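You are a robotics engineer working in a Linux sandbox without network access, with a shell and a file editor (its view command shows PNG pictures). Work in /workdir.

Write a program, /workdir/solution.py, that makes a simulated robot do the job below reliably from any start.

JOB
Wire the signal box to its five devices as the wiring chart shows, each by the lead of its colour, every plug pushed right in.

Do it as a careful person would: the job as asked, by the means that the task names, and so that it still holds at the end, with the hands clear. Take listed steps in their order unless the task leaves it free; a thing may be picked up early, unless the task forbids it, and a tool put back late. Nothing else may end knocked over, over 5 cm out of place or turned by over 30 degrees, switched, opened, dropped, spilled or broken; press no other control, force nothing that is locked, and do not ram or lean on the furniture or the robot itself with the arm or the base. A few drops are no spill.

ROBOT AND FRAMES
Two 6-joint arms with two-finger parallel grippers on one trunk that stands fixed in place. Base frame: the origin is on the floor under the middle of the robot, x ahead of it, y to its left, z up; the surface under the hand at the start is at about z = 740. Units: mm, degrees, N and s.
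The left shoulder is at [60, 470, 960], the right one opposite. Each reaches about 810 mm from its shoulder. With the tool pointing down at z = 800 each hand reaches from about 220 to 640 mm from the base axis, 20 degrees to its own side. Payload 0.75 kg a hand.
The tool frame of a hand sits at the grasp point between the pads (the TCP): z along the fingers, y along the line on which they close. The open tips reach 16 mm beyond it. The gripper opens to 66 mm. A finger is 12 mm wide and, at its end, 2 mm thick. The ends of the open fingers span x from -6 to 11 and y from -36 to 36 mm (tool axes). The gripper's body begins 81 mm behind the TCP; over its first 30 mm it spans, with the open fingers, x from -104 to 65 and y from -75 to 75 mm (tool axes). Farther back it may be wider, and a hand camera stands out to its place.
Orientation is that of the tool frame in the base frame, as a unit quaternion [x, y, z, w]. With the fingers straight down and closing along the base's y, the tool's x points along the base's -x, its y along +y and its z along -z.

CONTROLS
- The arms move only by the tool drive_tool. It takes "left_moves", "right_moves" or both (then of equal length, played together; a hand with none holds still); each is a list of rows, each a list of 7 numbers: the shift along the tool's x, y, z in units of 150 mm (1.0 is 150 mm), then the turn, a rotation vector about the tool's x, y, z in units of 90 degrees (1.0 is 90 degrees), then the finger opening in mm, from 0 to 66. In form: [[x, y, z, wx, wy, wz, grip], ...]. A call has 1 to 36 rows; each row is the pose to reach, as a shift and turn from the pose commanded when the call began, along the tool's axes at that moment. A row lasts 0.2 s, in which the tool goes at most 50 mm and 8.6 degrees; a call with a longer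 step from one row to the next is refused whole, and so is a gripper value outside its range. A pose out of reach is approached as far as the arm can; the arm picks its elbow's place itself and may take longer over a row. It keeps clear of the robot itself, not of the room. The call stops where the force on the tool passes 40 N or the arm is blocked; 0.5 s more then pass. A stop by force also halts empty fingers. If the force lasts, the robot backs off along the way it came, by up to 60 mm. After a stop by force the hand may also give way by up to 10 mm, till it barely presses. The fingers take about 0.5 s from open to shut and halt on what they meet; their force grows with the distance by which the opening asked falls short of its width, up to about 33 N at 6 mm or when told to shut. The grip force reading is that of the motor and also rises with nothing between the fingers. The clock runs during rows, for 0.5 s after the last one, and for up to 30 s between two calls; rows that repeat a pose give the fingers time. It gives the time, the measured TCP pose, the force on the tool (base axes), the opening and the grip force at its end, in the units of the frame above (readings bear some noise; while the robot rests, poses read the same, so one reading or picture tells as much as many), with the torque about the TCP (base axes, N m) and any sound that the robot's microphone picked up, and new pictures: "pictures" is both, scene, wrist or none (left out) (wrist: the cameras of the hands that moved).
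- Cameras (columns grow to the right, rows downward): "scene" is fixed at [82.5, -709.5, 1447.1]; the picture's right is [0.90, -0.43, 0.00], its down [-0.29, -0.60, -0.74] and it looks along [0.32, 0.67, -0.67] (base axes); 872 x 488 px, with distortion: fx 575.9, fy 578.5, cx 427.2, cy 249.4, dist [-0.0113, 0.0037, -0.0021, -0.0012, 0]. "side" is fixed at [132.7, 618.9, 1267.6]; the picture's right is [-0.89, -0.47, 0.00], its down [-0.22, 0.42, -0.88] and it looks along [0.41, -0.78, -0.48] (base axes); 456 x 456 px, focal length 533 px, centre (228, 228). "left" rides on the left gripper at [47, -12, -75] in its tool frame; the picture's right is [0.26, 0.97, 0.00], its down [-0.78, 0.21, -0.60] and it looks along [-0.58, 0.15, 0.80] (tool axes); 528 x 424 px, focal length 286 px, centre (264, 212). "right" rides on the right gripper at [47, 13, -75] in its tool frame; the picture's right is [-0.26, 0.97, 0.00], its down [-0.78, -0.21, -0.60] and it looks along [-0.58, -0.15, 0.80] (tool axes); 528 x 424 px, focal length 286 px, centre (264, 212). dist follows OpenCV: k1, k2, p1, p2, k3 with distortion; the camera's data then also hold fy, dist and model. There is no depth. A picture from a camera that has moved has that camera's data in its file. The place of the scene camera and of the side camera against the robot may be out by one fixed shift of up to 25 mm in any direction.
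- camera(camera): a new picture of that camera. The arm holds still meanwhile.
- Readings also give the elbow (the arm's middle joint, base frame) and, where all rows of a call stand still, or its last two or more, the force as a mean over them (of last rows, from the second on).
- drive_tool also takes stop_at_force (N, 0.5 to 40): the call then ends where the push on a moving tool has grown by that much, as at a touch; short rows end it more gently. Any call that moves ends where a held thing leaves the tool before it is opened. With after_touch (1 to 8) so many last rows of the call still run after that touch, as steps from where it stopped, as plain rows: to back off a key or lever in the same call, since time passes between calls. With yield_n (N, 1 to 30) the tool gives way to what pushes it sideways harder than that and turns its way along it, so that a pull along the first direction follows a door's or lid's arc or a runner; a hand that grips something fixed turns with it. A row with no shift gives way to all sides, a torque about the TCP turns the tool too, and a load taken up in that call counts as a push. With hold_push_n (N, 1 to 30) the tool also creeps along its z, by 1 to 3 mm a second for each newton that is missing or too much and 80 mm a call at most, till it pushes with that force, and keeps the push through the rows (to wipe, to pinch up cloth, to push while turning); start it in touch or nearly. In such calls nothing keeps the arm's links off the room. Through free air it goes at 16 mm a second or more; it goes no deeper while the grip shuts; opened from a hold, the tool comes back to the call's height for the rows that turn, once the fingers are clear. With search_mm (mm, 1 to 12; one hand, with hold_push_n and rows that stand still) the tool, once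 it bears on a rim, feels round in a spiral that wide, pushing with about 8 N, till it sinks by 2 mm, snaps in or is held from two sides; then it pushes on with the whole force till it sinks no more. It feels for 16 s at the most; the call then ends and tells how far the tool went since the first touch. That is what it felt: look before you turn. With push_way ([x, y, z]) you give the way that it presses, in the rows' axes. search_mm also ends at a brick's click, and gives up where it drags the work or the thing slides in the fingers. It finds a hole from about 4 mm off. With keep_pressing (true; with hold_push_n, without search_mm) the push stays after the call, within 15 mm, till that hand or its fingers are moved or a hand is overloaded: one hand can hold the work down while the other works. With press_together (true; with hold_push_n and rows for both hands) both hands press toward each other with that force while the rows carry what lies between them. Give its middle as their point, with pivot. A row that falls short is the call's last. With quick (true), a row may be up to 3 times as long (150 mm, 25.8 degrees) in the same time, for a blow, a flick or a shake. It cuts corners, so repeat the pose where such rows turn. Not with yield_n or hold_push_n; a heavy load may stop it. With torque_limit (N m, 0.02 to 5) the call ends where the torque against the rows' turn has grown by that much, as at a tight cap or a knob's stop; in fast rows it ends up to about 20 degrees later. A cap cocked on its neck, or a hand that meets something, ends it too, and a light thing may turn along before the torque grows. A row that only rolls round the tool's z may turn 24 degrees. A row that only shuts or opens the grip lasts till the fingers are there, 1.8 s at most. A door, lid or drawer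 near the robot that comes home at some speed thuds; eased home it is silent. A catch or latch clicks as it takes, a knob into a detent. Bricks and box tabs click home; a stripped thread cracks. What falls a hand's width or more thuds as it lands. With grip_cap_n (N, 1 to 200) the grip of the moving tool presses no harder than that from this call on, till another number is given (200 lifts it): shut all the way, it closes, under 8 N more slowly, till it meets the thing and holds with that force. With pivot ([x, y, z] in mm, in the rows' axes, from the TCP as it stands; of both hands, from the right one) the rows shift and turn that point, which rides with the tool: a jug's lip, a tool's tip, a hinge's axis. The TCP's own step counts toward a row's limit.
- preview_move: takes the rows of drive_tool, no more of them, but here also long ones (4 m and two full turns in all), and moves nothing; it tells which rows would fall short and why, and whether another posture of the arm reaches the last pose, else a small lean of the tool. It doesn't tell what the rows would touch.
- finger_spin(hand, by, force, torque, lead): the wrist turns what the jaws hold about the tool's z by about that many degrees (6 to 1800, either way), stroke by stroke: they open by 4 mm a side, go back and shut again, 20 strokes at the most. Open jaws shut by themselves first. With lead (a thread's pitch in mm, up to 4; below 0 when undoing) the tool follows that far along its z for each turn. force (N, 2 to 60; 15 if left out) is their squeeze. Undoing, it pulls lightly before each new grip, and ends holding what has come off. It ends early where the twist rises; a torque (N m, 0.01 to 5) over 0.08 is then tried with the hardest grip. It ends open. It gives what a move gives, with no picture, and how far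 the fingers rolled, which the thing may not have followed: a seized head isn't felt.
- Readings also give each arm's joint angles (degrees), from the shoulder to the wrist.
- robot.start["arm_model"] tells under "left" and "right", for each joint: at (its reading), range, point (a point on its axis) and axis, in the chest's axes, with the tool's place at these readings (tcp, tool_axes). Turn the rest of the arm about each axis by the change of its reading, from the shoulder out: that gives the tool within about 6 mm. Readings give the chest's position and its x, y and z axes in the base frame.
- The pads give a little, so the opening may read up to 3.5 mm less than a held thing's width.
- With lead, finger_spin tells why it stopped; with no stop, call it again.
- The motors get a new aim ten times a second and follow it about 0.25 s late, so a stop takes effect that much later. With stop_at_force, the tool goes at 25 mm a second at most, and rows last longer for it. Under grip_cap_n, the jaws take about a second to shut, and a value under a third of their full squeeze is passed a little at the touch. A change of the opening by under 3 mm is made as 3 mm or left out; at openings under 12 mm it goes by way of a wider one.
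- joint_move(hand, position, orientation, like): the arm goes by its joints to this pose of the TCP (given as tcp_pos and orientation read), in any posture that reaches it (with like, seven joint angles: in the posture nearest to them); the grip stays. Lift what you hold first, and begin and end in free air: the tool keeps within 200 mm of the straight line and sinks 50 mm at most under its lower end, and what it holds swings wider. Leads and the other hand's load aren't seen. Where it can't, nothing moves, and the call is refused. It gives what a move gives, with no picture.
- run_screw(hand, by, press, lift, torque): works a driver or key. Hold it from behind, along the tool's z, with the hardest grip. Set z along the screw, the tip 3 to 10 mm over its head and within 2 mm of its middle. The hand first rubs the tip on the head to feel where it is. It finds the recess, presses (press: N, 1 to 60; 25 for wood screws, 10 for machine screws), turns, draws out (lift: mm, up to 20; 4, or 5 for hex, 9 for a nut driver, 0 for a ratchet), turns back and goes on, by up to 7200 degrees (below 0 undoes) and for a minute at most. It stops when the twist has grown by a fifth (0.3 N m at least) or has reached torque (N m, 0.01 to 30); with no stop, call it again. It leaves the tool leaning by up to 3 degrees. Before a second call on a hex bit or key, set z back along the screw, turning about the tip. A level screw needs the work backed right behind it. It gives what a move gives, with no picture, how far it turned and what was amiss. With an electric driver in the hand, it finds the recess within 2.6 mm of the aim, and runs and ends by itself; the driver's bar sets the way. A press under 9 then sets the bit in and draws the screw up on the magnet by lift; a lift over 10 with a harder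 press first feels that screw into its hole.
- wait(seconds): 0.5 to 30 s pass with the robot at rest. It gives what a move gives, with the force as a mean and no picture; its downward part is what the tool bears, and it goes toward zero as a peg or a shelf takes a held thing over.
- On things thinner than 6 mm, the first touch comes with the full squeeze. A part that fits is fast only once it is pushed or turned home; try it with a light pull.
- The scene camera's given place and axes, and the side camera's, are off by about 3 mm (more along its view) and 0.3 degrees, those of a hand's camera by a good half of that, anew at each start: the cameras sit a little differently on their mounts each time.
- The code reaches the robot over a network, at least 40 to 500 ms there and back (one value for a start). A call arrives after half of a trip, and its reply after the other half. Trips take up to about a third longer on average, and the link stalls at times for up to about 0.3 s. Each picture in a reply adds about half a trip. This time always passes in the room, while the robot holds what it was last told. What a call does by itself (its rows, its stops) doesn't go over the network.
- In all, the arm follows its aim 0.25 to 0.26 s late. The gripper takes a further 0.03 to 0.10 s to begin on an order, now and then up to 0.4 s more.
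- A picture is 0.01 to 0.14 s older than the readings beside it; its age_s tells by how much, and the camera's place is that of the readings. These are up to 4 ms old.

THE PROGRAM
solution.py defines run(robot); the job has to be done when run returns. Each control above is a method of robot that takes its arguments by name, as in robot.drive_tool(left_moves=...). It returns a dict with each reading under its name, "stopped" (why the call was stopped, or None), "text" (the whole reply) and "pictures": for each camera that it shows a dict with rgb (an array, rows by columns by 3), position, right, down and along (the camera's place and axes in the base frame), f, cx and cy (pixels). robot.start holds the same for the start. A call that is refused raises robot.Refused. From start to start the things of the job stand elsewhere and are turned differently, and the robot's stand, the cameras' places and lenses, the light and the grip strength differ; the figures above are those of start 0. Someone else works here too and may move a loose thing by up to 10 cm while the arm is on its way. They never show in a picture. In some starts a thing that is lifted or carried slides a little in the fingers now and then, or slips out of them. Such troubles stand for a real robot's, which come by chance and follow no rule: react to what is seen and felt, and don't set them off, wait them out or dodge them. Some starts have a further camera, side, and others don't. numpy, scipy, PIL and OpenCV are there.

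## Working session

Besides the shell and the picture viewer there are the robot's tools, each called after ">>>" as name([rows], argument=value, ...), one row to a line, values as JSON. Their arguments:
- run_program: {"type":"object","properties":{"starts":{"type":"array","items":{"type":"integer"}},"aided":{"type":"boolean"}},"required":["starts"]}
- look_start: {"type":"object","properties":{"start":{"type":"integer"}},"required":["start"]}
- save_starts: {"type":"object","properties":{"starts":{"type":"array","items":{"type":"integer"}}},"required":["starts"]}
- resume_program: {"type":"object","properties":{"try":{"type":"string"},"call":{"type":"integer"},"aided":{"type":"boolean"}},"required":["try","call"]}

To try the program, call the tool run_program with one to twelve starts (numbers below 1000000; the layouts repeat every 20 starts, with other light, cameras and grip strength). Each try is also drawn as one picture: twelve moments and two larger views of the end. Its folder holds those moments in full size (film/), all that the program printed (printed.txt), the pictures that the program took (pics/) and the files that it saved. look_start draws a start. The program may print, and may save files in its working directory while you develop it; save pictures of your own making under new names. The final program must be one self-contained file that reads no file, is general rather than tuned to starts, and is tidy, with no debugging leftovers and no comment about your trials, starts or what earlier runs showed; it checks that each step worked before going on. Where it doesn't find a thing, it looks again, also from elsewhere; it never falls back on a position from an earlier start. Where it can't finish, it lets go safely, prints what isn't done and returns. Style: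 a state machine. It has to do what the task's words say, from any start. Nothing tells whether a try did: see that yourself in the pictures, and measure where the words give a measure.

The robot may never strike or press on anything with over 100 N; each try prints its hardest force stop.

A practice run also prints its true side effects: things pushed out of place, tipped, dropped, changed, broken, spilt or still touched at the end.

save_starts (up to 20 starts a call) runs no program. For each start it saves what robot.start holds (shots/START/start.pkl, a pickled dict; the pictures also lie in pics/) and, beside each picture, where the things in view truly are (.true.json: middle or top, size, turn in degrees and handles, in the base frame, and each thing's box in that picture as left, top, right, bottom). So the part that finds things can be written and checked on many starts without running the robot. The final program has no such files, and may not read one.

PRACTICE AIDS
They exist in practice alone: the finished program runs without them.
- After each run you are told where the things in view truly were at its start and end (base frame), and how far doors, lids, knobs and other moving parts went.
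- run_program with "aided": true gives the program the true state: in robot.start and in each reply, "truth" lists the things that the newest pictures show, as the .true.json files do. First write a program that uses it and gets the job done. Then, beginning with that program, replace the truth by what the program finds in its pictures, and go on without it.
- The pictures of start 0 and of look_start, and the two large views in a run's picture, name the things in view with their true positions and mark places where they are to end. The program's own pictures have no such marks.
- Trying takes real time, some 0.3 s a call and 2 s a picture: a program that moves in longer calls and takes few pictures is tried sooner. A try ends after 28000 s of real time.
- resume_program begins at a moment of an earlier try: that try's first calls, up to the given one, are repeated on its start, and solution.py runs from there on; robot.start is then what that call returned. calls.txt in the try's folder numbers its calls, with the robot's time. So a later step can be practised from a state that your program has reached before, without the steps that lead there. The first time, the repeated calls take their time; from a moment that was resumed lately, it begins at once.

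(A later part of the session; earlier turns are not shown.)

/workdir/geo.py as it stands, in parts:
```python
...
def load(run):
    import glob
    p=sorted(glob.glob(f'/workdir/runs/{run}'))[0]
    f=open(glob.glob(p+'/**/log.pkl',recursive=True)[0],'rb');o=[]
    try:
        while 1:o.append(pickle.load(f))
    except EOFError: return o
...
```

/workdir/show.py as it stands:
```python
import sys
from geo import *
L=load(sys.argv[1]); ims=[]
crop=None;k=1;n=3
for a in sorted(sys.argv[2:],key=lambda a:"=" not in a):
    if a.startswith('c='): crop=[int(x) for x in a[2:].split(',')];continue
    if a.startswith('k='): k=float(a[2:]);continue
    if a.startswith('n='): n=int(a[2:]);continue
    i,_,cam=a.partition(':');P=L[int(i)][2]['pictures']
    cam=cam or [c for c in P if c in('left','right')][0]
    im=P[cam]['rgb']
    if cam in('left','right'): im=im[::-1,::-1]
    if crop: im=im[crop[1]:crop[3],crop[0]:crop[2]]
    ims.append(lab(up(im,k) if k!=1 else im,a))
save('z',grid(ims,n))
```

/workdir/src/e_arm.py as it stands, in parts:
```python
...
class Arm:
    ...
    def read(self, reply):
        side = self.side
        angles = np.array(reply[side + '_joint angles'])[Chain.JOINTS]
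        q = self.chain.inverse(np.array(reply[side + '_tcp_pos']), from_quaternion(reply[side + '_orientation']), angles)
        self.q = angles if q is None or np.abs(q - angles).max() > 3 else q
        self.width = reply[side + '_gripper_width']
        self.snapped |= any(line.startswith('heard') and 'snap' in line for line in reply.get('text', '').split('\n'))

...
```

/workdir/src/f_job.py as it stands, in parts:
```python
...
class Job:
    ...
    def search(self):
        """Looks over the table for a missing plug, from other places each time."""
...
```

```bash
cd /workdir && python show.py 015_start18 374 393 412 424 439 526 545 558 626 n=3; grep -v -E "choose.*approach|carry  " runs/015_start19/states.txt | cut -c1-140 | awk 'NR>40' | grep -v -E "let_go|lay_down  |release   " | head -110
```

```text
      gap 1 3.4
182 r choose    0c  0.0s > search  1
196 r search   14c  3.7s > choose  
197 r approach  1c  0.5s > plan  blue->2 [ 435 -200] 24 own 0.98 AHEAD pinch [ 0  0  0  0]
197 r plan      0c  0.0s > grasp  tilt 20 where -9.5 spot [ 350. -160.] 34
215 r approach  1c  0.5s > plan  orange->5 [ 417 -106] 43 own 0.99 pinch [ 0  0  0  0]
215 r plan      0c  0.0s > grasp  tilt 20 where -9.5 roll 0.0
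227 r aim       2c  0.3s > feel  hole [-0.2  0.2] held [-11.9  -0.1  14.3] [ 0.  -0.8 -0.6]
233 r feel      6c  0.1s > push  tip [ 5.6  0.3 -0. ] F [-15.7  -4.2  -0.5] snap False
236 r push      3c  0.0s > release  tip [11.1  0.2 -0.1] F [-29.6  -7.7   0. ] snap True
      gap 5 -1.3
241 r approach  1c  0.4s > plan  red->4 [ 420 -362] -27 own 0.97 pinch [  2  21  22  12]
241 r plan      0c  0.0s > grasp  tilt 20 where -9.5 roll 0.0
253 r aim       2c  0.3s > feel  hole [-0.3  0.2] held [-9.3 -0.1 13.6] [ 0.  -0.4  0.3]
259 r feel      6c  0.0s > push  tip [ 6.3  0.1  0.3] F [-18.4  -6.1   0.7] snap False
261 r push      2c  0.0s > release  tip [ 11.3   0.2   0.1] F [-21.4  -5.5  -0.4] snap True
      gap 4 -0.8
266 r approach  1c  0.3s > choose  
267 r approach  1c  0.4s > plan  red->STOP [ 389 -418] -63 own 0.97 pinch [ 0  0  0  0]
267 r plan      0c  0.0s > grasp  tilt 20 where -9.5 roll 0.0
279 r aim       2c  0.2s > feel  hole [ 0.1  0.2] held [-10.6  -0.1  13.6] [ 0.  -0.7 -0.8]
284 r feel      5c  0.0s > push  tip [ 4.7  0.4 -0.2] F [-11.2  -1.3   0.1] snap False
286 r push      2c  0.0s > release  tip [11.2 -0.  -0. ] F [-21.1  -1.2  -2.2] snap True
      gap STOP -1.0
292 l approach  2c  0.3s > plan  green->CHUCK [ 376   90] 60 own 0.93 AHEAD pinch [ 0  0  0  0]
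292 l plan      0c  0.0s > grasp  tilt 20 where -9.5 spot [ 350.  130.] 34
309 l approach  0c  0.0s > choose  
309 l choose    0c  0.0s > search  3
312 r search    3c  0.9s > choose  
313 r approach  1c  0.4s > plan  blue->AIR [ 468 -256] 34 own 0.98 pinch [ 0  0  0  0]
313 r plan      0c  0.0s > grasp  tilt 20 where -9.5 roll 0.0
325 r aim       2c  0.2s > feel  hole [-0.3  0. ] held [-11.1   0.8  14.4] [-0.  -0.3  1.8]
330 r feel      5c  0.0s > push  tip [ 5.2  0.8  0.2] F [-13.1  -4.8   1.9] snap False
332 r push      2c  0.0s > release  tip [ 10.8   1.4   0.1] F [-17.7  -4.3  -4. ] snap True
      gap AIR -1.3
336 r approach  0c  0.0s > choose  
336 r choose    0c  0.0s > search  DOOR
338 l search    2c  0.4s > choose  
338 l approach  0c  0.0s > choose  
338 l choose    0c  0.0s > search  3
341 r search    3c  1.0s > choose  
341 r approach  0c  0.0s > choose  
341 r choose    0c  0.0s > search  3
343 l search    2c  0.5s > choose  
343 l approach  0c  0.0s > choose  
343 l choose    0c  0.0s > search  DOOR
344 l search    1c  0.6s > choose  
344 l approach  0c  0.0s > choose  
344 l choose    0c  0.0s > search  3
347 r search    3c  0.8s > choose  
347 r approach  0c  0.0s > choose  
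347 r choose    0c  0.0s > search  DOOR
349 l search    2c  0.6s > choose  
349 l approach  0c  0.0s > choose  
349 l choose    0c  0.0s > search  3
352 r search    3c  1.0s > choose  
352 r approach  0c  0.0s > choose  
352 r choose    0c  0.0s > search  DOOR
354 l search    2c  0.3s > choose  
354 l approach  0c  0.0s > choose  
354 l choose    0c  0.0s > search  3
355 l search    1c  0.6s > choose  
355 l approach  0c  0.0s > choose  
355 l choose    0c  0.0s > search  DOOR
356 l search    1c  0.6s > choose  
357 l approach  1c  0.3s > plan  green->CHUCK [ 344  140] 77 own 0.93 pinch [ 0  0  0  0]
357 l plan      0c  0.0s > grasp  tilt 20 where -9.5 roll -0.0
369 l aim       2c  0.3s > feel  hole [-0.2  0.2] held [-9.6  0.3 17.3] [-0.   0.  -0.4]
374 l feel      5c  0.0s > push  tip [ 4.5  0.1 -1.1] F [-9.1  4.7 -1. ] snap False
376 l push      2c  0.0s > release  tip [12.3 -0.3 -1.5] F [-11.7   1.1  -2.7] snap True
      gap CHUCK -1.2
380 l approach  0c  0.0s > choose  
380 l choose    0c  0.0s > peer  yellow->3 [571 -71] 12 own 0.80 UNSURE CROSSED AHEAD pinch [ 99  89  56  30]
380 l peer      0c  0.0s > choose  
380 l choose    0c  0.0s > search  3
383 r search    3c  0.8s > choose  
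383 r approach  0c  0.0s > choose  
383 r choose    0c  0.0s > search  DOOR
385 l search    2c  0.5s > choose  
385 l approach  0c  0.0s > choose  
385 l choose    0c  0.0s > search  3
388 r search    3c  1.1s > choose  
388 r approach  0c  0.0s > choose  
388 r choose    0c  0.0s > search  3
390 l search    2c  0.5s > choose  
390 l approach  0c  0.0s > choose  
392 r approach  2c  0.4s > plan  blue->2 [ 440 -194] 27 own 0.91 CROSSED pinch [ 87  92  34  45]
392 r plan      0c  0.0s > grasp  tilt 20 where 7.5 spot [ 420. -160.] 34
410 r approach  1c  0.4s > plan  blue->2 [ 426 -155] 45 own 0.98 pinch [ 0  0  0  0]
410 r plan      0c  0.0s > grasp  tilt 20 where -9.5 roll 0.0
422 r aim       2c  0.3s > feel  hole [-0.  -0.1] held [-10.8   0.6  14.4] [-0.  -0.8  1.7]
434 r feel     12c  0.1s > push  tip [ 5.3  1.   1.7] F [-16.   -5.7  -1.2] snap False
440 r push      6c  0.0s > release  tip [ 9.4  1.5  0.8] F [-29.1  -1.1  -8.1] snap False
      gap 2 4.0
451 r regrasp   7c  0.0s > push  w 15.2
453 r push      2c  0.0s > release  tip [ 10.6   0.    0.2] F [-18.5  -7.9  -0.7] snap True
      gap 2 0.2
459 l approach  2c  0.8s > choose  
459 l approach  0c  0.0s > choose  
459 l choose    0c  0.0s > peer  yellow->DOOR [520 -65] -173 own 0.58 UNSURE CROSSED pinch [  40  107   50   28]
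461 r peer      2c  0.4s > choose  
461 r choose    0c  0.0s > search  DOOR
463 l search    2c  0.2s > choose  
463 l approach  0c  0.0s > choose  
463 l choose    0c  0.0s > peer  yellow->DOOR [520 -65] -173 own 0.58 UNSURE CROSSED pinch [  40  107   50   28]
465 r peer      2c  0.3s > choose  
465 r choose    0c  0.0s > search  DOOR
467 l search    2c  0.5s > choose  
467 l approach  0c  0.0s > choose  
467 l choose    0c  0.0s > search  DOOR
```

View /workdir/v/z.png

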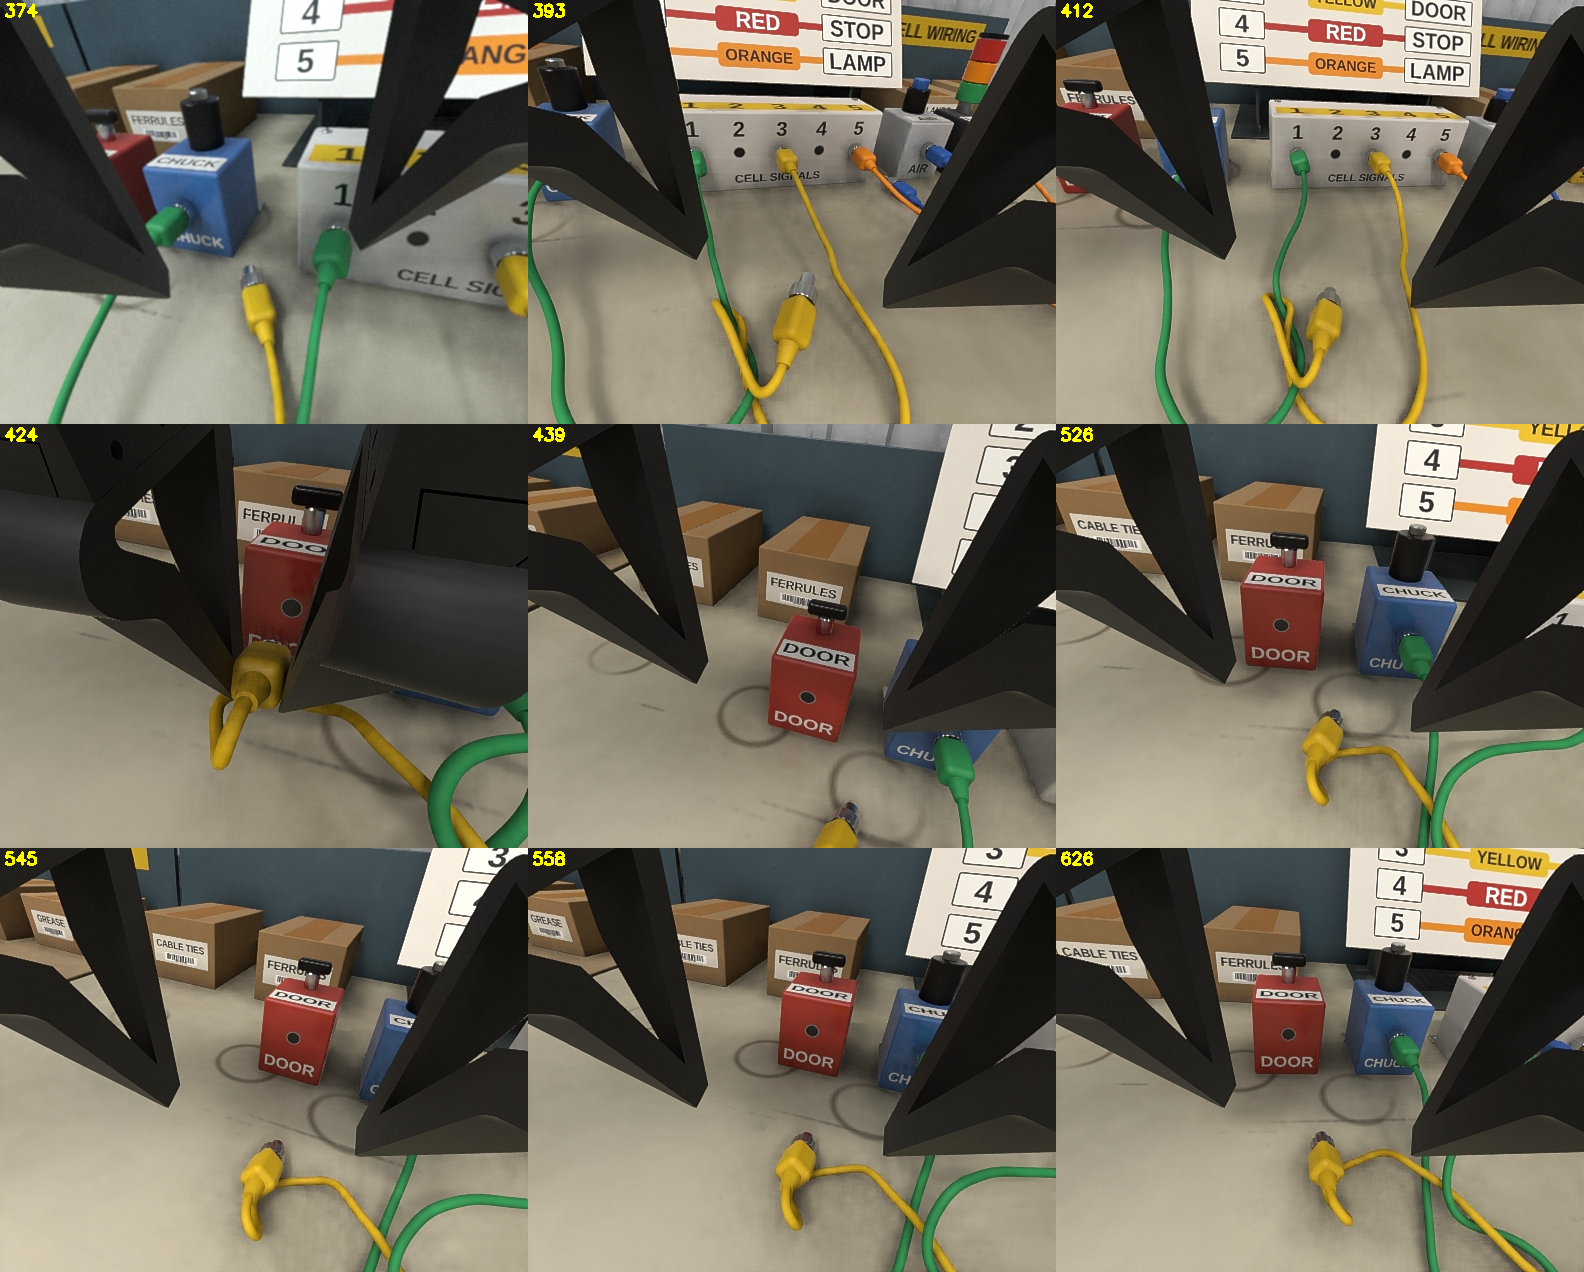

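```bash
cd /workdir && grep -v -E "choose.*approach|carry  " runs/015_start19/states.txt | cut -c1-200 | head -42 | grep -v -E "let_go|lay_down  |release   "; python - <<'E'
from geo import *
L=load('015_start19')
print([i for i,(n,kw,r) in enumerate(L[:190]) if r.get('pictures')])
E
```

```text
  8 r survey    8c 16.6s > learn_wiring  548.6528150967707 [('y', 470, 7, -35, 1), ('b', 460, -262, 20, 1), ('b', 432, -202, 23, 1), ('r', 417, -363, -29, 1), ('o', 437, -157, 3, 1), ('o', 434, -91, 4
  9 r learn_wiring  1c  5.5s > choose  {'4': 'red', 'STOP': 'red', '5': 'orange', 'LAMP': 'orange', '3': 'yellow', 'DOOR': 'yellow', '1': 'green', 'CHUCK': 'green', '2': 'blue', 'AIR': 'blue'}
  9 r choose    0c  0.0s > search  1
 11 l search    2c  0.7s > choose  
 13 r approach  2c  0.8s > plan  orange->LAMP [ 439 -157] 3 own 0.99 pinch [ 0  0  0  0]
 13 r plan      0c  0.0s > grasp  tilt 20 where -9.5 roll 0.0
 25 r aim       2c  0.2s > feel  hole [-0.   0.3] held [-9.1 -0.8 17. ] [ 0.  -1.  -0.8]
 43 r feel     18c  0.1s > push  tip [ 5.3 -0.1 -0.2] F [-8.3 -2.2  2.5] snap False
 45 r push      2c  0.0s > release  tip [11.5  0.1 -0.7] F [-20.9  -2.9  -1.2] snap True
      gap LAMP -1.0
 50 r approach  1c  0.7s > plan  green->1 [ 405   26] 29 own 0.95 pinch [  0   0  33   0]
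 50 r plan      0c  0.0s > grasp  tilt 20 where -9.5 roll 0.0
 62 r aim       2c  0.2s > feel  hole [-0.7 -0.1] held [-12.6   0.5  15.8] [-0.  -0.8  0.2]
 74 r feel     12c  0.1s > push  tip [ 6.1  0.5  0.1] F [-18.8  -9.9   0.5] snap False
 80 r push      6c  0.1s > release  tip [ 8.3  0.8  1.4] F [-30.6  -5.4  -9.7] snap False
      gap 1 4.4
 91 r regrasp   7c  0.1s > push  w 15.2
 97 r push      6c  0.1s > release  tip [ 7.5 -0.2  0.3] F [-37.6 -10.9   0.3] snap False
      gap 1 3.9
108 r regrasp   7c  0.1s > push  w 15.2
114 r push      6c  0.1s > release  tip [ 7.   0.   0.4] F [-3.1 -2.   1.9] snap False
      gap 1 4.6
125 r regrasp   7c  0.1s > push  w 15.2
129 r push      4c  0.0s > release  tip [ 6.9  0.6  0.1] F [-1.   0.   2.4] snap False
      gap 1 3.3
140 r regrasp   7c  0.1s > push  w 15.2
146 r push      6c  0.1s > release  tip [ 7.   0.3 -0.3] F [-4.4 -4.2  1.8] snap False
      gap 1 3.3
157 r regrasp   7c  0.1s > push  w 15.2
163 r push      6c  0.1s > release  tip [ 7.6  0.4 -0.2] F [-29.1  -3.5  -6.3] snap False
      gap 1 3.3
174 r regrasp   7c  0.1s > push  w 15.2
178 r push      4c  0.0s > release  tip [ 7.1  0.4 -0.3] F [-4.  -4.3  2.8] snap False
      gap 1 3.4
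[0, 1, 2, 3, 5, 6, 7, 8, 9, 11, 13, 24, 25, 49, 50, 61, 62, 84, 101, 118, 133, 150, 167, 182, 184, 186, 188]
```

```bash
cd /workdir && python show.py 015_start19 50 61 62 84 182 184 n=3; ls runs/015_start19 runs/015_start19/film
```

```text
runs/015_start19:
calls.txt
film
film.png
log.pkl
pics
printed.txt
solution.py
states.txt
trace.pkl

runs/015_start19/film:
00_0s.png
01_50s.png
02_97s.png
03_139s.png
04_193s.png
05_301s.png
06_422s.png
07_643s.png
08_756s.png
09_886s.png
10_1094s.png
11_1240s.png
```

View /workdir/v/z.png

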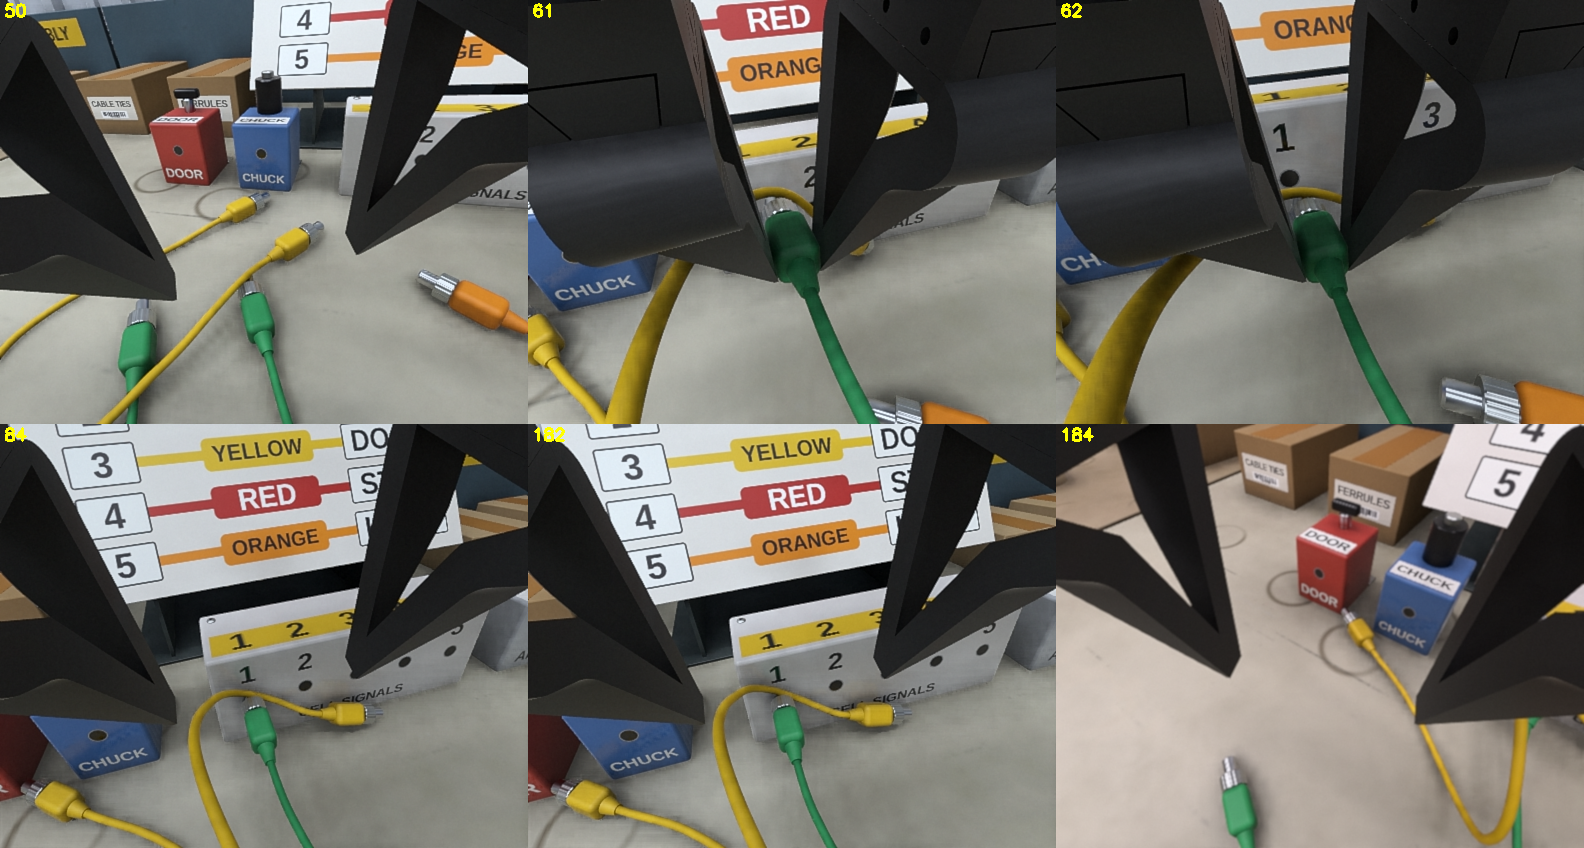

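```bash
cd /workdir && cat > s1.py <<'E'
import glob,re,sys,collections
C=collections.Counter()
for d in sorted(sum((glob.glob('runs/%s_*/states.txt'%r) for r in sys.argv[1:]),[])):
    S=open(d).read().split('\n')
    for k,l in enumerate(S):
        if re.match(r' *\d+ . push ',l):
            first='feel' in S[k-1]; snap='snap True' in l
            C[first,snap]+=1
            if not snap: print(d[5:-11],'first' if first else 'again',l.split()[0],l[l.index('tip'):],S[k+1].strip())
print(C)
E
python s1.py 013 014 015 | grep -v "start19 again"
python - <<'E'
import pickle,glob,numpy as np
e=[]
for d in sorted(glob.glob('/workdir/runs/01[345]*/trace.pkl')):
    T=pickle.load(open(d,'rb'))
    z=[t['e'][2] for t in T if t['press'] is not None and abs(t['press'][2]+4)<.1]
    z4=[T[i-1]['e'][2] for i,t in enumerate(T) if t['press'] is not None and abs(t['press'][2]+4)<.1]
    print(d[14:-10],np.round(np.percentile(z,[0,25,50,75,100]),1) if z else '',np.round(np.percentile(z4,[0,50,100]),1) if z else '')
E
```

```text
013_start0 first 446 tip [ 5.2  0.9  3.6] F [-28.5  -0.1  -9.8] snap False gap LAMP 5.3
013_start1 first 347 tip [ 10.6   0.9   0.8] F [ 1.1  1.7  3.9] snap False gap 2 3.0
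013_start1 again 386 tip [11.1 -0.1  0.5] F [-14.2 -12.1  -1.6] snap False gap 1 -1.8
013_start5 first 293 tip [10.2 -0.5  2. ] F [-26.5   0.8   2.9] snap False gap 5 None
013_start5 first 422 tip [ 9.9 -0.1  2.5] F [ 0.2  0.3  4.5] snap False gap 3 None
013_start5 first 492 tip [ 8.7 -0.   0.9] F [-20.3   8.1  -2.6] snap False gap 3 4.4
013_start5 first 541 tip [ 8.7  1.   1.3] F [-26.1   1.1  -7.8] snap False gap 2 4.7
013_start8 first 210 tip [ 7.7 -0.1  2.7] F [-25.1  -1.1  -5.7] snap False gap 1 5.5
013_start8 first 276 tip [ 5.4  0.2  1.5] F [-3.2  2.3  2.9] snap False gap CHUCK 34.7
013_start8 first 392 tip [10.1 -0.4  2.2] F [-38.9  10.3   2.4] snap False gap CHUCK 7.5
014_start11 first 346 tip [ 11.4   1.3   2.7] F [-26.    1.1  -5.5] snap False gap 2 None
014_start11 first 392 tip [ 8.6 -0.2  2.4] F [-31.1  -5.3  -4.5] snap False gap 2 7.0
014_start2 first 295 tip [ 7.7  1.2  1.8] F [-25.3  -0.5  -7. ] snap False gap LAMP 7.2
014_start2 again 331 tip [10.5 -0.1 -0.6] F [-33.6  -5.7   6.4] snap False gap 5 0.0
014_start3 again 310 tip [ 10.2   0.6   1. ] F [-2.4  0.8  6.2] snap False gap 5 -0.8
014_start6 first 604 tip [ 15.6   2.6   5. ] F [-18.4   5.8  -4. ] snap False gap 5 None
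015_start13 first 335 tip [ 7.2  0.8  2.1] F [-30.6  -5.1   1.2] snap False gap 2 4.1
015_start16 first 357 tip [ 10.2   0.4   2.2] F [-38.2 -10.8   1.9] snap False gap 3 2.8
015_start18 first 339 tip [ 10.7   1.    1.9] F [-18.9  -4.    3.8] snap False gap 1 -1.0
015_start18 first 435 tip [ 11.2   0.1   3.6] F [-33.9   2.1   7.4] snap False gap DOOR None
015_start18 again 682 tip [10.7 -0.3  0.8] F [-31.   -2.7  -7.4] snap False gap 3 -1.1
015_start19 first 80 tip [ 8.3  0.8  1.4] F [-30.6  -5.4  -9.7] snap False gap 1 4.4
015_start19 first 440 tip [ 9.4  1.5  0.8] F [-29.1  -1.1  -8.1] snap False gap 2 4.0
Counter({(True, True): 174, (True, False): 19, (False, True): 11, (False, False): 10})
013_start0 [-0.8  0.7  1.3  1.5  2.3] [-1.6 -0.   0.8]
013_start1 [-2.3 -1.8 -1.3  0.9  4.6] [-1.4 -0.3  1.7]
013_start14 [-0.2  0.6  1.1  1.4  2.4] [-1.8 -0.1  1.8]
013_start4 [-1.5 -1.2 -1.  -0.6  1.1] [-1.1  0.2  2.5]
013_start5 [-1.2 -0.5 -0.4 -0.3  1.2] [-2.1 -0.3  1. ]
013_start8 [-3.1 -0.7 -0.2  0.   2.7] [-1.3 -0.1  0.8]
014_start10  
014_start11 [-1.5 -1.2 -0.8 -0.3  1.8] [-1.1 -0.2  3. ]
014_start2 [-1.3 -1.1 -0.4  0.4  1. ] [-2.6 -0.2  2.6]
014_start3 [-1.7 -1.6 -1.4  0.2  2.1] [-0.2  0.5  2.7]
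014_start6 [-1.4  0.5  0.8  1.2  3.6] [-3.2 -0.2  1.4]
014_start7 [-1.  -0.7 -0.4 -0.1  0.7] [-1.2  0.5  2.9]
014_start9 [-2.2 -1.8 -1.2 -0.1  0.3] [-1.5  0.1  1.1]
015_start13 [-3.1 -2.8 -2.3  0.1  0.9] [-0.9  0.   0.7]
015_start15 [-1.8 -0.7 -0.4  0.5  4.3] [-1.   0.2  2.4]
015_start16 [-1.3 -0.6 -0.2  0.2  3.6] [-0.7  0.   1.6]
015_start17 [-2.3 -1.8 -1.4 -0.4  0.3] [-0.8 -0.2  1.2]
015_start18 [-2.3 -1.6 -0.   0.3  3.9] [-1.1  0.   2.6]
015_start19 [-1.1 -1.  -0.7  0.3  2. ] [-1.3  0.   1. ]
```

```bash
cd /workdir && cat > s2.py <<'E'
import glob,re,sys,pickle,numpy as np
np.set_printoptions(precision=0,suppress=True,linewidth=200)
for d in sorted(sum((glob.glob('runs/%s_*/states.txt'%r) for r in sys.argv[1:]),[])):
    S=open(d).read().split('\n');L=[]
    f=open(d[:-10]+'log.pkl','rb')
    try:
        while 1:
            r=pickle.load(f)[2];L.append(r.get('truth',[]))
    except EOFError: pass
    for k,l in enumerate(S):
        m=re.search(r'(\d+) . approach .*> plan  (\w+)->(\w+) \[(.*?)\] (\S+)(.*)',l)
        if m and 'spot' in S[k+1] and 'lay_down' in S[k+2] and 'let_go' in S[k+4]:
            at=np.array(m.group(4).split(),float);h=float(m.group(5));col=m.group(2)
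            m2=re.search(r'where (\S+) spot \[(.*?)\] (\S+)',S[k+1]);spot=np.array(m2.group(2).split(),float)
            def tp(j,at):
                P=[x for x in L[j] if x['name']==col+' plug']
                return min(P,key=lambda x:np.linalg.norm(np.array(x['centre'][:2])-at)) if P else {}
            a,b=tp(int(m.group(1)),at),tp(int(S[k+4].split()[0]),spot)
            u=np.array([np.cos(np.radians(h)),np.sin(np.radians(h))]);dd=spot-at
            nxt=next((x[x.index('own'):] for x in S[k+5:] if '> plan  %s->%s'%(col,m.group(3)) in x),'')
            print('%-9s %3s wh %5s fwd %4.0f side %4.0f turn %4.0f | tilt %3.0f -> %3.0f z %s off %3.0f | %s | %s'%(d[9:-11],m.group(1),m2.group(1),dd@u,dd@[-u[1],u[0]],float(m2.group(3))-h,a.get('tilt',0),b.get('tilt',0),b.get('centre',[0]*3)[2],np.linalg.norm(np.array(b.get('centre',[0]*3)[:2])-spot),m.group(6)[9:].replace('pinch ','').strip(),nxt[9:].replace('pinch ','')))
E
python s2.py 013 014 015
```

```text
start0    297 wh -45.0 fwd -109 side   61 turn   38 | tilt  90 ->  79 z 750.0 off   2 | [ 0  0  0  0] | [ 20  85   0  63]
start0    317 wh   7.5 fwd -141 side  -86 turn  -71 | tilt  79 ->  86 z 748.0 off   4 | [ 20  85   0  63] | [ 0  0  0  0]
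start1    143 wh  -9.5 fwd  -21 side  -67 turn   -9 | tilt  90 ->  90 z 748.0 off   5 | AHEAD [ 0  0  0  0] | [  0   0   0  10]
start1    161 wh -31.0 fwd   21 side  -50 turn  -15 | tilt  90 ->  90 z 748.0 off   3 | [ 62  16  65  19] | [ 0  0  0  2]
start1    286 wh -31.0 fwd  -79 side   74 turn   39 | tilt  90 ->  93 z 754.0 off   7 | [ 0  0  0  0] | [ 54  90   0  29]
start1    306 wh   7.5 fwd    4 side   43 turn  -24 | tilt  93 ->  86 z 749.0 off  16 | [ 54  90   0  29] | [ 0  0  0  0]
start14   141 wh   7.5 fwd  -14 side  111 turn   36 | tilt  90 ->  90 z 748.0 off   5 | [ 14  79   0  83] | [ 0  0  0  0]
start14   241 wh  -9.5 fwd  -17 side  -51 turn  -18 | tilt  90 ->  90 z 748.0 off  42 | AHEAD [ 0  0  0  0] | [ 0  0  0  0]
start14   259 wh -45.0 fwd  -53 side  137 turn  -12 | tilt  90 ->  86 z 749.0 off  20 | [ 0  0  0  0] | [ 0  0  0  0]
start4     10 wh  -9.5 fwd   20 side -111 turn  -31 | tilt  90 ->  85 z 749.0 off   4 | AHEAD [  0   0  29   0] | [  0  44   0   1]
start4    250 wh  -9.5 fwd  -38 side  -49 turn  -21 | tilt  90 ->  90 z 748.0 off  35 | AHEAD [ 0  0  0  0] | [ 0  0  0  0]
start4    268 wh -45.0 fwd  -37 side   74 turn   -2 | tilt  90 ->  87 z 748.0 off  39 | [  27   52  100   27] | CROSSED [  0   0  47  19]
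start4    318 wh  -9.5 fwd   -6 side   77 turn  -54 | tilt  87 ->  85 z 749.0 off  33 | CROSSED [  0   0  47  19] | [ 0  0  0  9]
start5     35 wh  -9.5 fwd  -43 side  166 turn    1 | tilt  90 ->  75 z 750.0 off  12 | AHEAD [ 0  0  0  0] | [  2   4   0  49]
start5    194 wh  -9.5 fwd    4 side  -40 turn   -5 | tilt  90 ->  90 z 748.0 off   3 | [ 0  0  0  0] | CROSSED [ 53  92  94  57]
start5    309 wh -31.0 fwd -164 side  -92 turn  -79 | tilt  73 ->  90 z 748.0 off  12 | [  2   4   0  49] | [ 0  0  0  0]
start5    379 wh -31.0 fwd -135 side   92 turn   64 | tilt  90 ->  73 z 751.0 off   9 | [   0    0    0  110] | [   0  116    0  176]
start8    112 wh  -9.5 fwd  -28 side  108 turn   21 | tilt  90 ->  88 z 748.0 off  12 | AHEAD [ 55  58  60  63] | [  0  33   2  24]
start8    234 wh  -9.5 fwd   52 side  103 turn  -52 | tilt  72 ->  80 z 750.0 off  17 | [ 0  0  0  0] | [ 0  0  0  0]
start8    413 wh   7.5 fwd  -24 side  -42 turn  -16 | tilt  90 ->  90 z 748.0 off  26 | CROSSED [ 61  88  33  86] | [ 22   5   8   0]
start8    431 wh -31.0 fwd  -28 side  -36 turn  -15 | tilt  90 ->  90 z 748.0 off  17 | [ 22   5   8   0] | [ 0  0  0  0]
start11    10 wh  -9.5 fwd  -96 side   27 turn   21 | tilt  90 ->  90 z 748.0 off  63 | AHEAD [ 0  0  0  0] | [ 0  0  0  0]
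start11   284 wh -45.0 fwd  -35 side -110 turn  -17 | tilt  90 ->  86 z 749.0 off   9 | [ 0  0  0  0] | [ 14   0  60   0]
start11   304 wh -31.0 fwd   -5 side  -92 turn    8 | tilt  86 ->  76 z 750.0 off  13 | [ 14   0  60   0] | [ 0  0  0  0]
start11   351 wh   7.5 fwd  -89 side   43 turn   19 | tilt  62 ->  81 z 749.0 off   8 | [ 17  75   0  96] | [  0   0  32   3]
start2    195 wh -45.0 fwd  -78 side  115 turn   24 | tilt  90 ->  83 z 749.0 off  37 | [  5  63   0  26] | [  0   0   0  11]
start3     10 wh  -9.5 fwd  -10 side   44 turn    8 | tilt  90 ->  90 z 748.0 off   7 | AHEAD [ 0  0  0  0] | [  0   0   0  13]
start6     89 wh  -9.5 fwd  -17 side  -53 turn  -16 | tilt  90 ->  90 z 748.0 off   1 | [ 0  0  0  0] | [ 0  0  0  0]
start6    213 wh  -9.5 fwd  -10 side   39 turn   14 | tilt  90 ->  91 z 748.0 off  16 | CROSSED [  0  72   0  85] | [ 56  65  22  63]
start6    316 wh   7.5 fwd  -12 side  -41 turn  -14 | tilt  91 ->  90 z 748.0 off   9 | [ 61  60  25  66] | [ 56  52  60  24]
start6    435 wh -45.0 fwd   -2 side   46 turn  -17 | tilt  89 ->  82 z 749.0 off  41 | [ 58  14  60  10] | [ 61  18  57   7]
start6    455 wh -31.0 fwd   18 side   47 turn    4 | tilt  82 ->  70 z 751.0 off   8 | [ 61  18  57   7] | [ 8  0  0  0]
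start7     86 wh  -9.5 fwd  -24 side   45 turn  -25 | tilt  90 ->  90 z 748.0 off   7 | AHEAD [ 0  0  0  0] | [  0  15   0  69]
start9    120 wh  -9.5 fwd  -56 side  -29 turn  -12 | tilt  90 ->  90 z 748.0 off   5 | AHEAD [ 0  0  0  0] | [  0  60   0  84]
start9    217 wh -31.0 fwd  -58 side   27 turn    6 | tilt  89 ->  90 z 748.0 off   3 | [ 74   0  78   4] | [ 0  0  0  4]
start12    10 wh  -9.5 fwd   11 side  -44 turn  -14 | tilt  90 ->  90 z 748.0 off   4 | [ 0  0  0  0] | [ 0  0  0  0]
start12    78 wh  -9.5 fwd  -15 side   57 turn    0 | tilt  90 ->  88 z 748.0 off   8 | AHEAD [  0  16   0  46] | [ 0  0  0  0]
start13    63 wh  -9.5 fwd  -54 side   35 turn    5 | tilt  90 ->  90 z 748.0 off   4 | AHEAD [ 0  0  0  0] | [ 0  0  0  0]
start13   107 wh  -9.5 fwd   24 side   97 turn    7 | tilt  90 ->  89 z 748.0 off   6 | AHEAD [ 0  0  0  0] | [ 0  0  0  0]
start13   362 wh  -9.5 fwd  -45 side  -62 turn  -27 | tilt  88 ->  90 z 748.0 off   8 | CROSSED [  0  66  24  65] | [ 0  0  0  5]
start15    11 wh  -9.5 fwd -113 side  134 turn   50 | tilt  90 ->  86 z 749.0 off   9 | AHEAD [ 0  0  0  0] | [   0  132    0  156]
start15   365 wh  -9.5 fwd  161 side  138 turn  -14 | tilt  90 ->  88 z 748.0 off  32 | AHEAD [ 0  0  0  0] | [ 0  0  0  0]
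start16    37 wh -45.0 fwd   -9 side  105 turn   12 | tilt  89 ->  89 z 748.0 off   7 | [ 30  13  43   3] | [ 0  0  0  0]
start16    57 wh  -9.5 fwd  -69 side  -70 turn  -35 | tilt  90 ->  90 z 748.0 off  37 | AHEAD [ 0  0  0  0] | [ 0  0  0  0]
start16    75 wh  -9.5 fwd  -91 side  -74 turn  -43 | tilt  90 ->  90 z 748.0 off  11 | AHEAD [ 0  0  0  0] | [ 0  0  0  0]
start16   222 wh -31.0 fwd   27 side  -59 turn  -17 | tilt  90 ->  90 z 748.0 off   5 | [ 14   0  38   0] | [ 0  0  0  0]
start16   268 wh  -9.5 fwd -113 side -131 turn  -50 | tilt  90 ->  80 z 750.0 off   9 | [  0   0   0  31] | [  0  27   0  85]
start16   312 wh -31.0 fwd   36 side   38 turn  -38 | tilt  90 ->  90 z 748.0 off   5 | CROSSED [ 24   2  37   0] | [ 0  0  0  0]
start17   290 wh -45.0 fwd -154 side  237 turn   75 | tilt  90 ->  87 z 748.0 off  49 | CROSSED [ 37  79   9   0] | [ 0  0  0  0]
start17   338 wh -45.0 fwd  -51 side  -61 turn   59 | tilt  71 ->  90 z 748.0 off  27 | CROSSED [ 34  51  38   0] | [ 0  0  0  0]
start18   241 wh   7.5 fwd  -40 side  -88 turn  -34 | tilt  90 ->  86 z 749.0 off   6 | [  8  81   0  43] | [ 0  0  0  0]
start18   374 wh   7.5 fwd -169 side   -7 turn  -65 | tilt  89 ->  93 z 762.0 off  11 | [  0   0   0  20] | [ 17  13   8  67]
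start18   393 wh -31.0 fwd  -28 side   73 turn   27 | tilt  93 ->  73 z 751.0 off  28 | [ 17  13   8  67] | [   2   93    0  107]
start18   441 wh -45.0 fwd  -77 side   73 turn   28 | tilt  90 ->  88 z 748.0 off   4 | [ 0  0  0  0] | [ 0  0  0  0]
start18   526 wh -45.0 fwd  -48 side   36 turn   16 | tilt  67 ->  68 z 752.0 off  25 | [ 37   5   1  20] | [ 39   9   1  26]
start19   197 wh  -9.5 fwd  -61 side   71 turn   10 | tilt  90 ->  88 z 748.0 off  12 | AHEAD [ 0  0  0  0] | CROSSED [ 87  92  34  45]
start19   292 wh  -9.5 fwd   22 side   43 turn  -26 | tilt  90 ->  90 z 748.0 off  15 | AHEAD [ 0  0  0  0] | [ 0  0  0  0]
start19   392 wh   7.5 fwd   -2 side   39 turn    7 | tilt  87 ->  86 z 749.0 off   4 | CROSSED [ 87  92  34  45] | [ 0  0  0  0]
```

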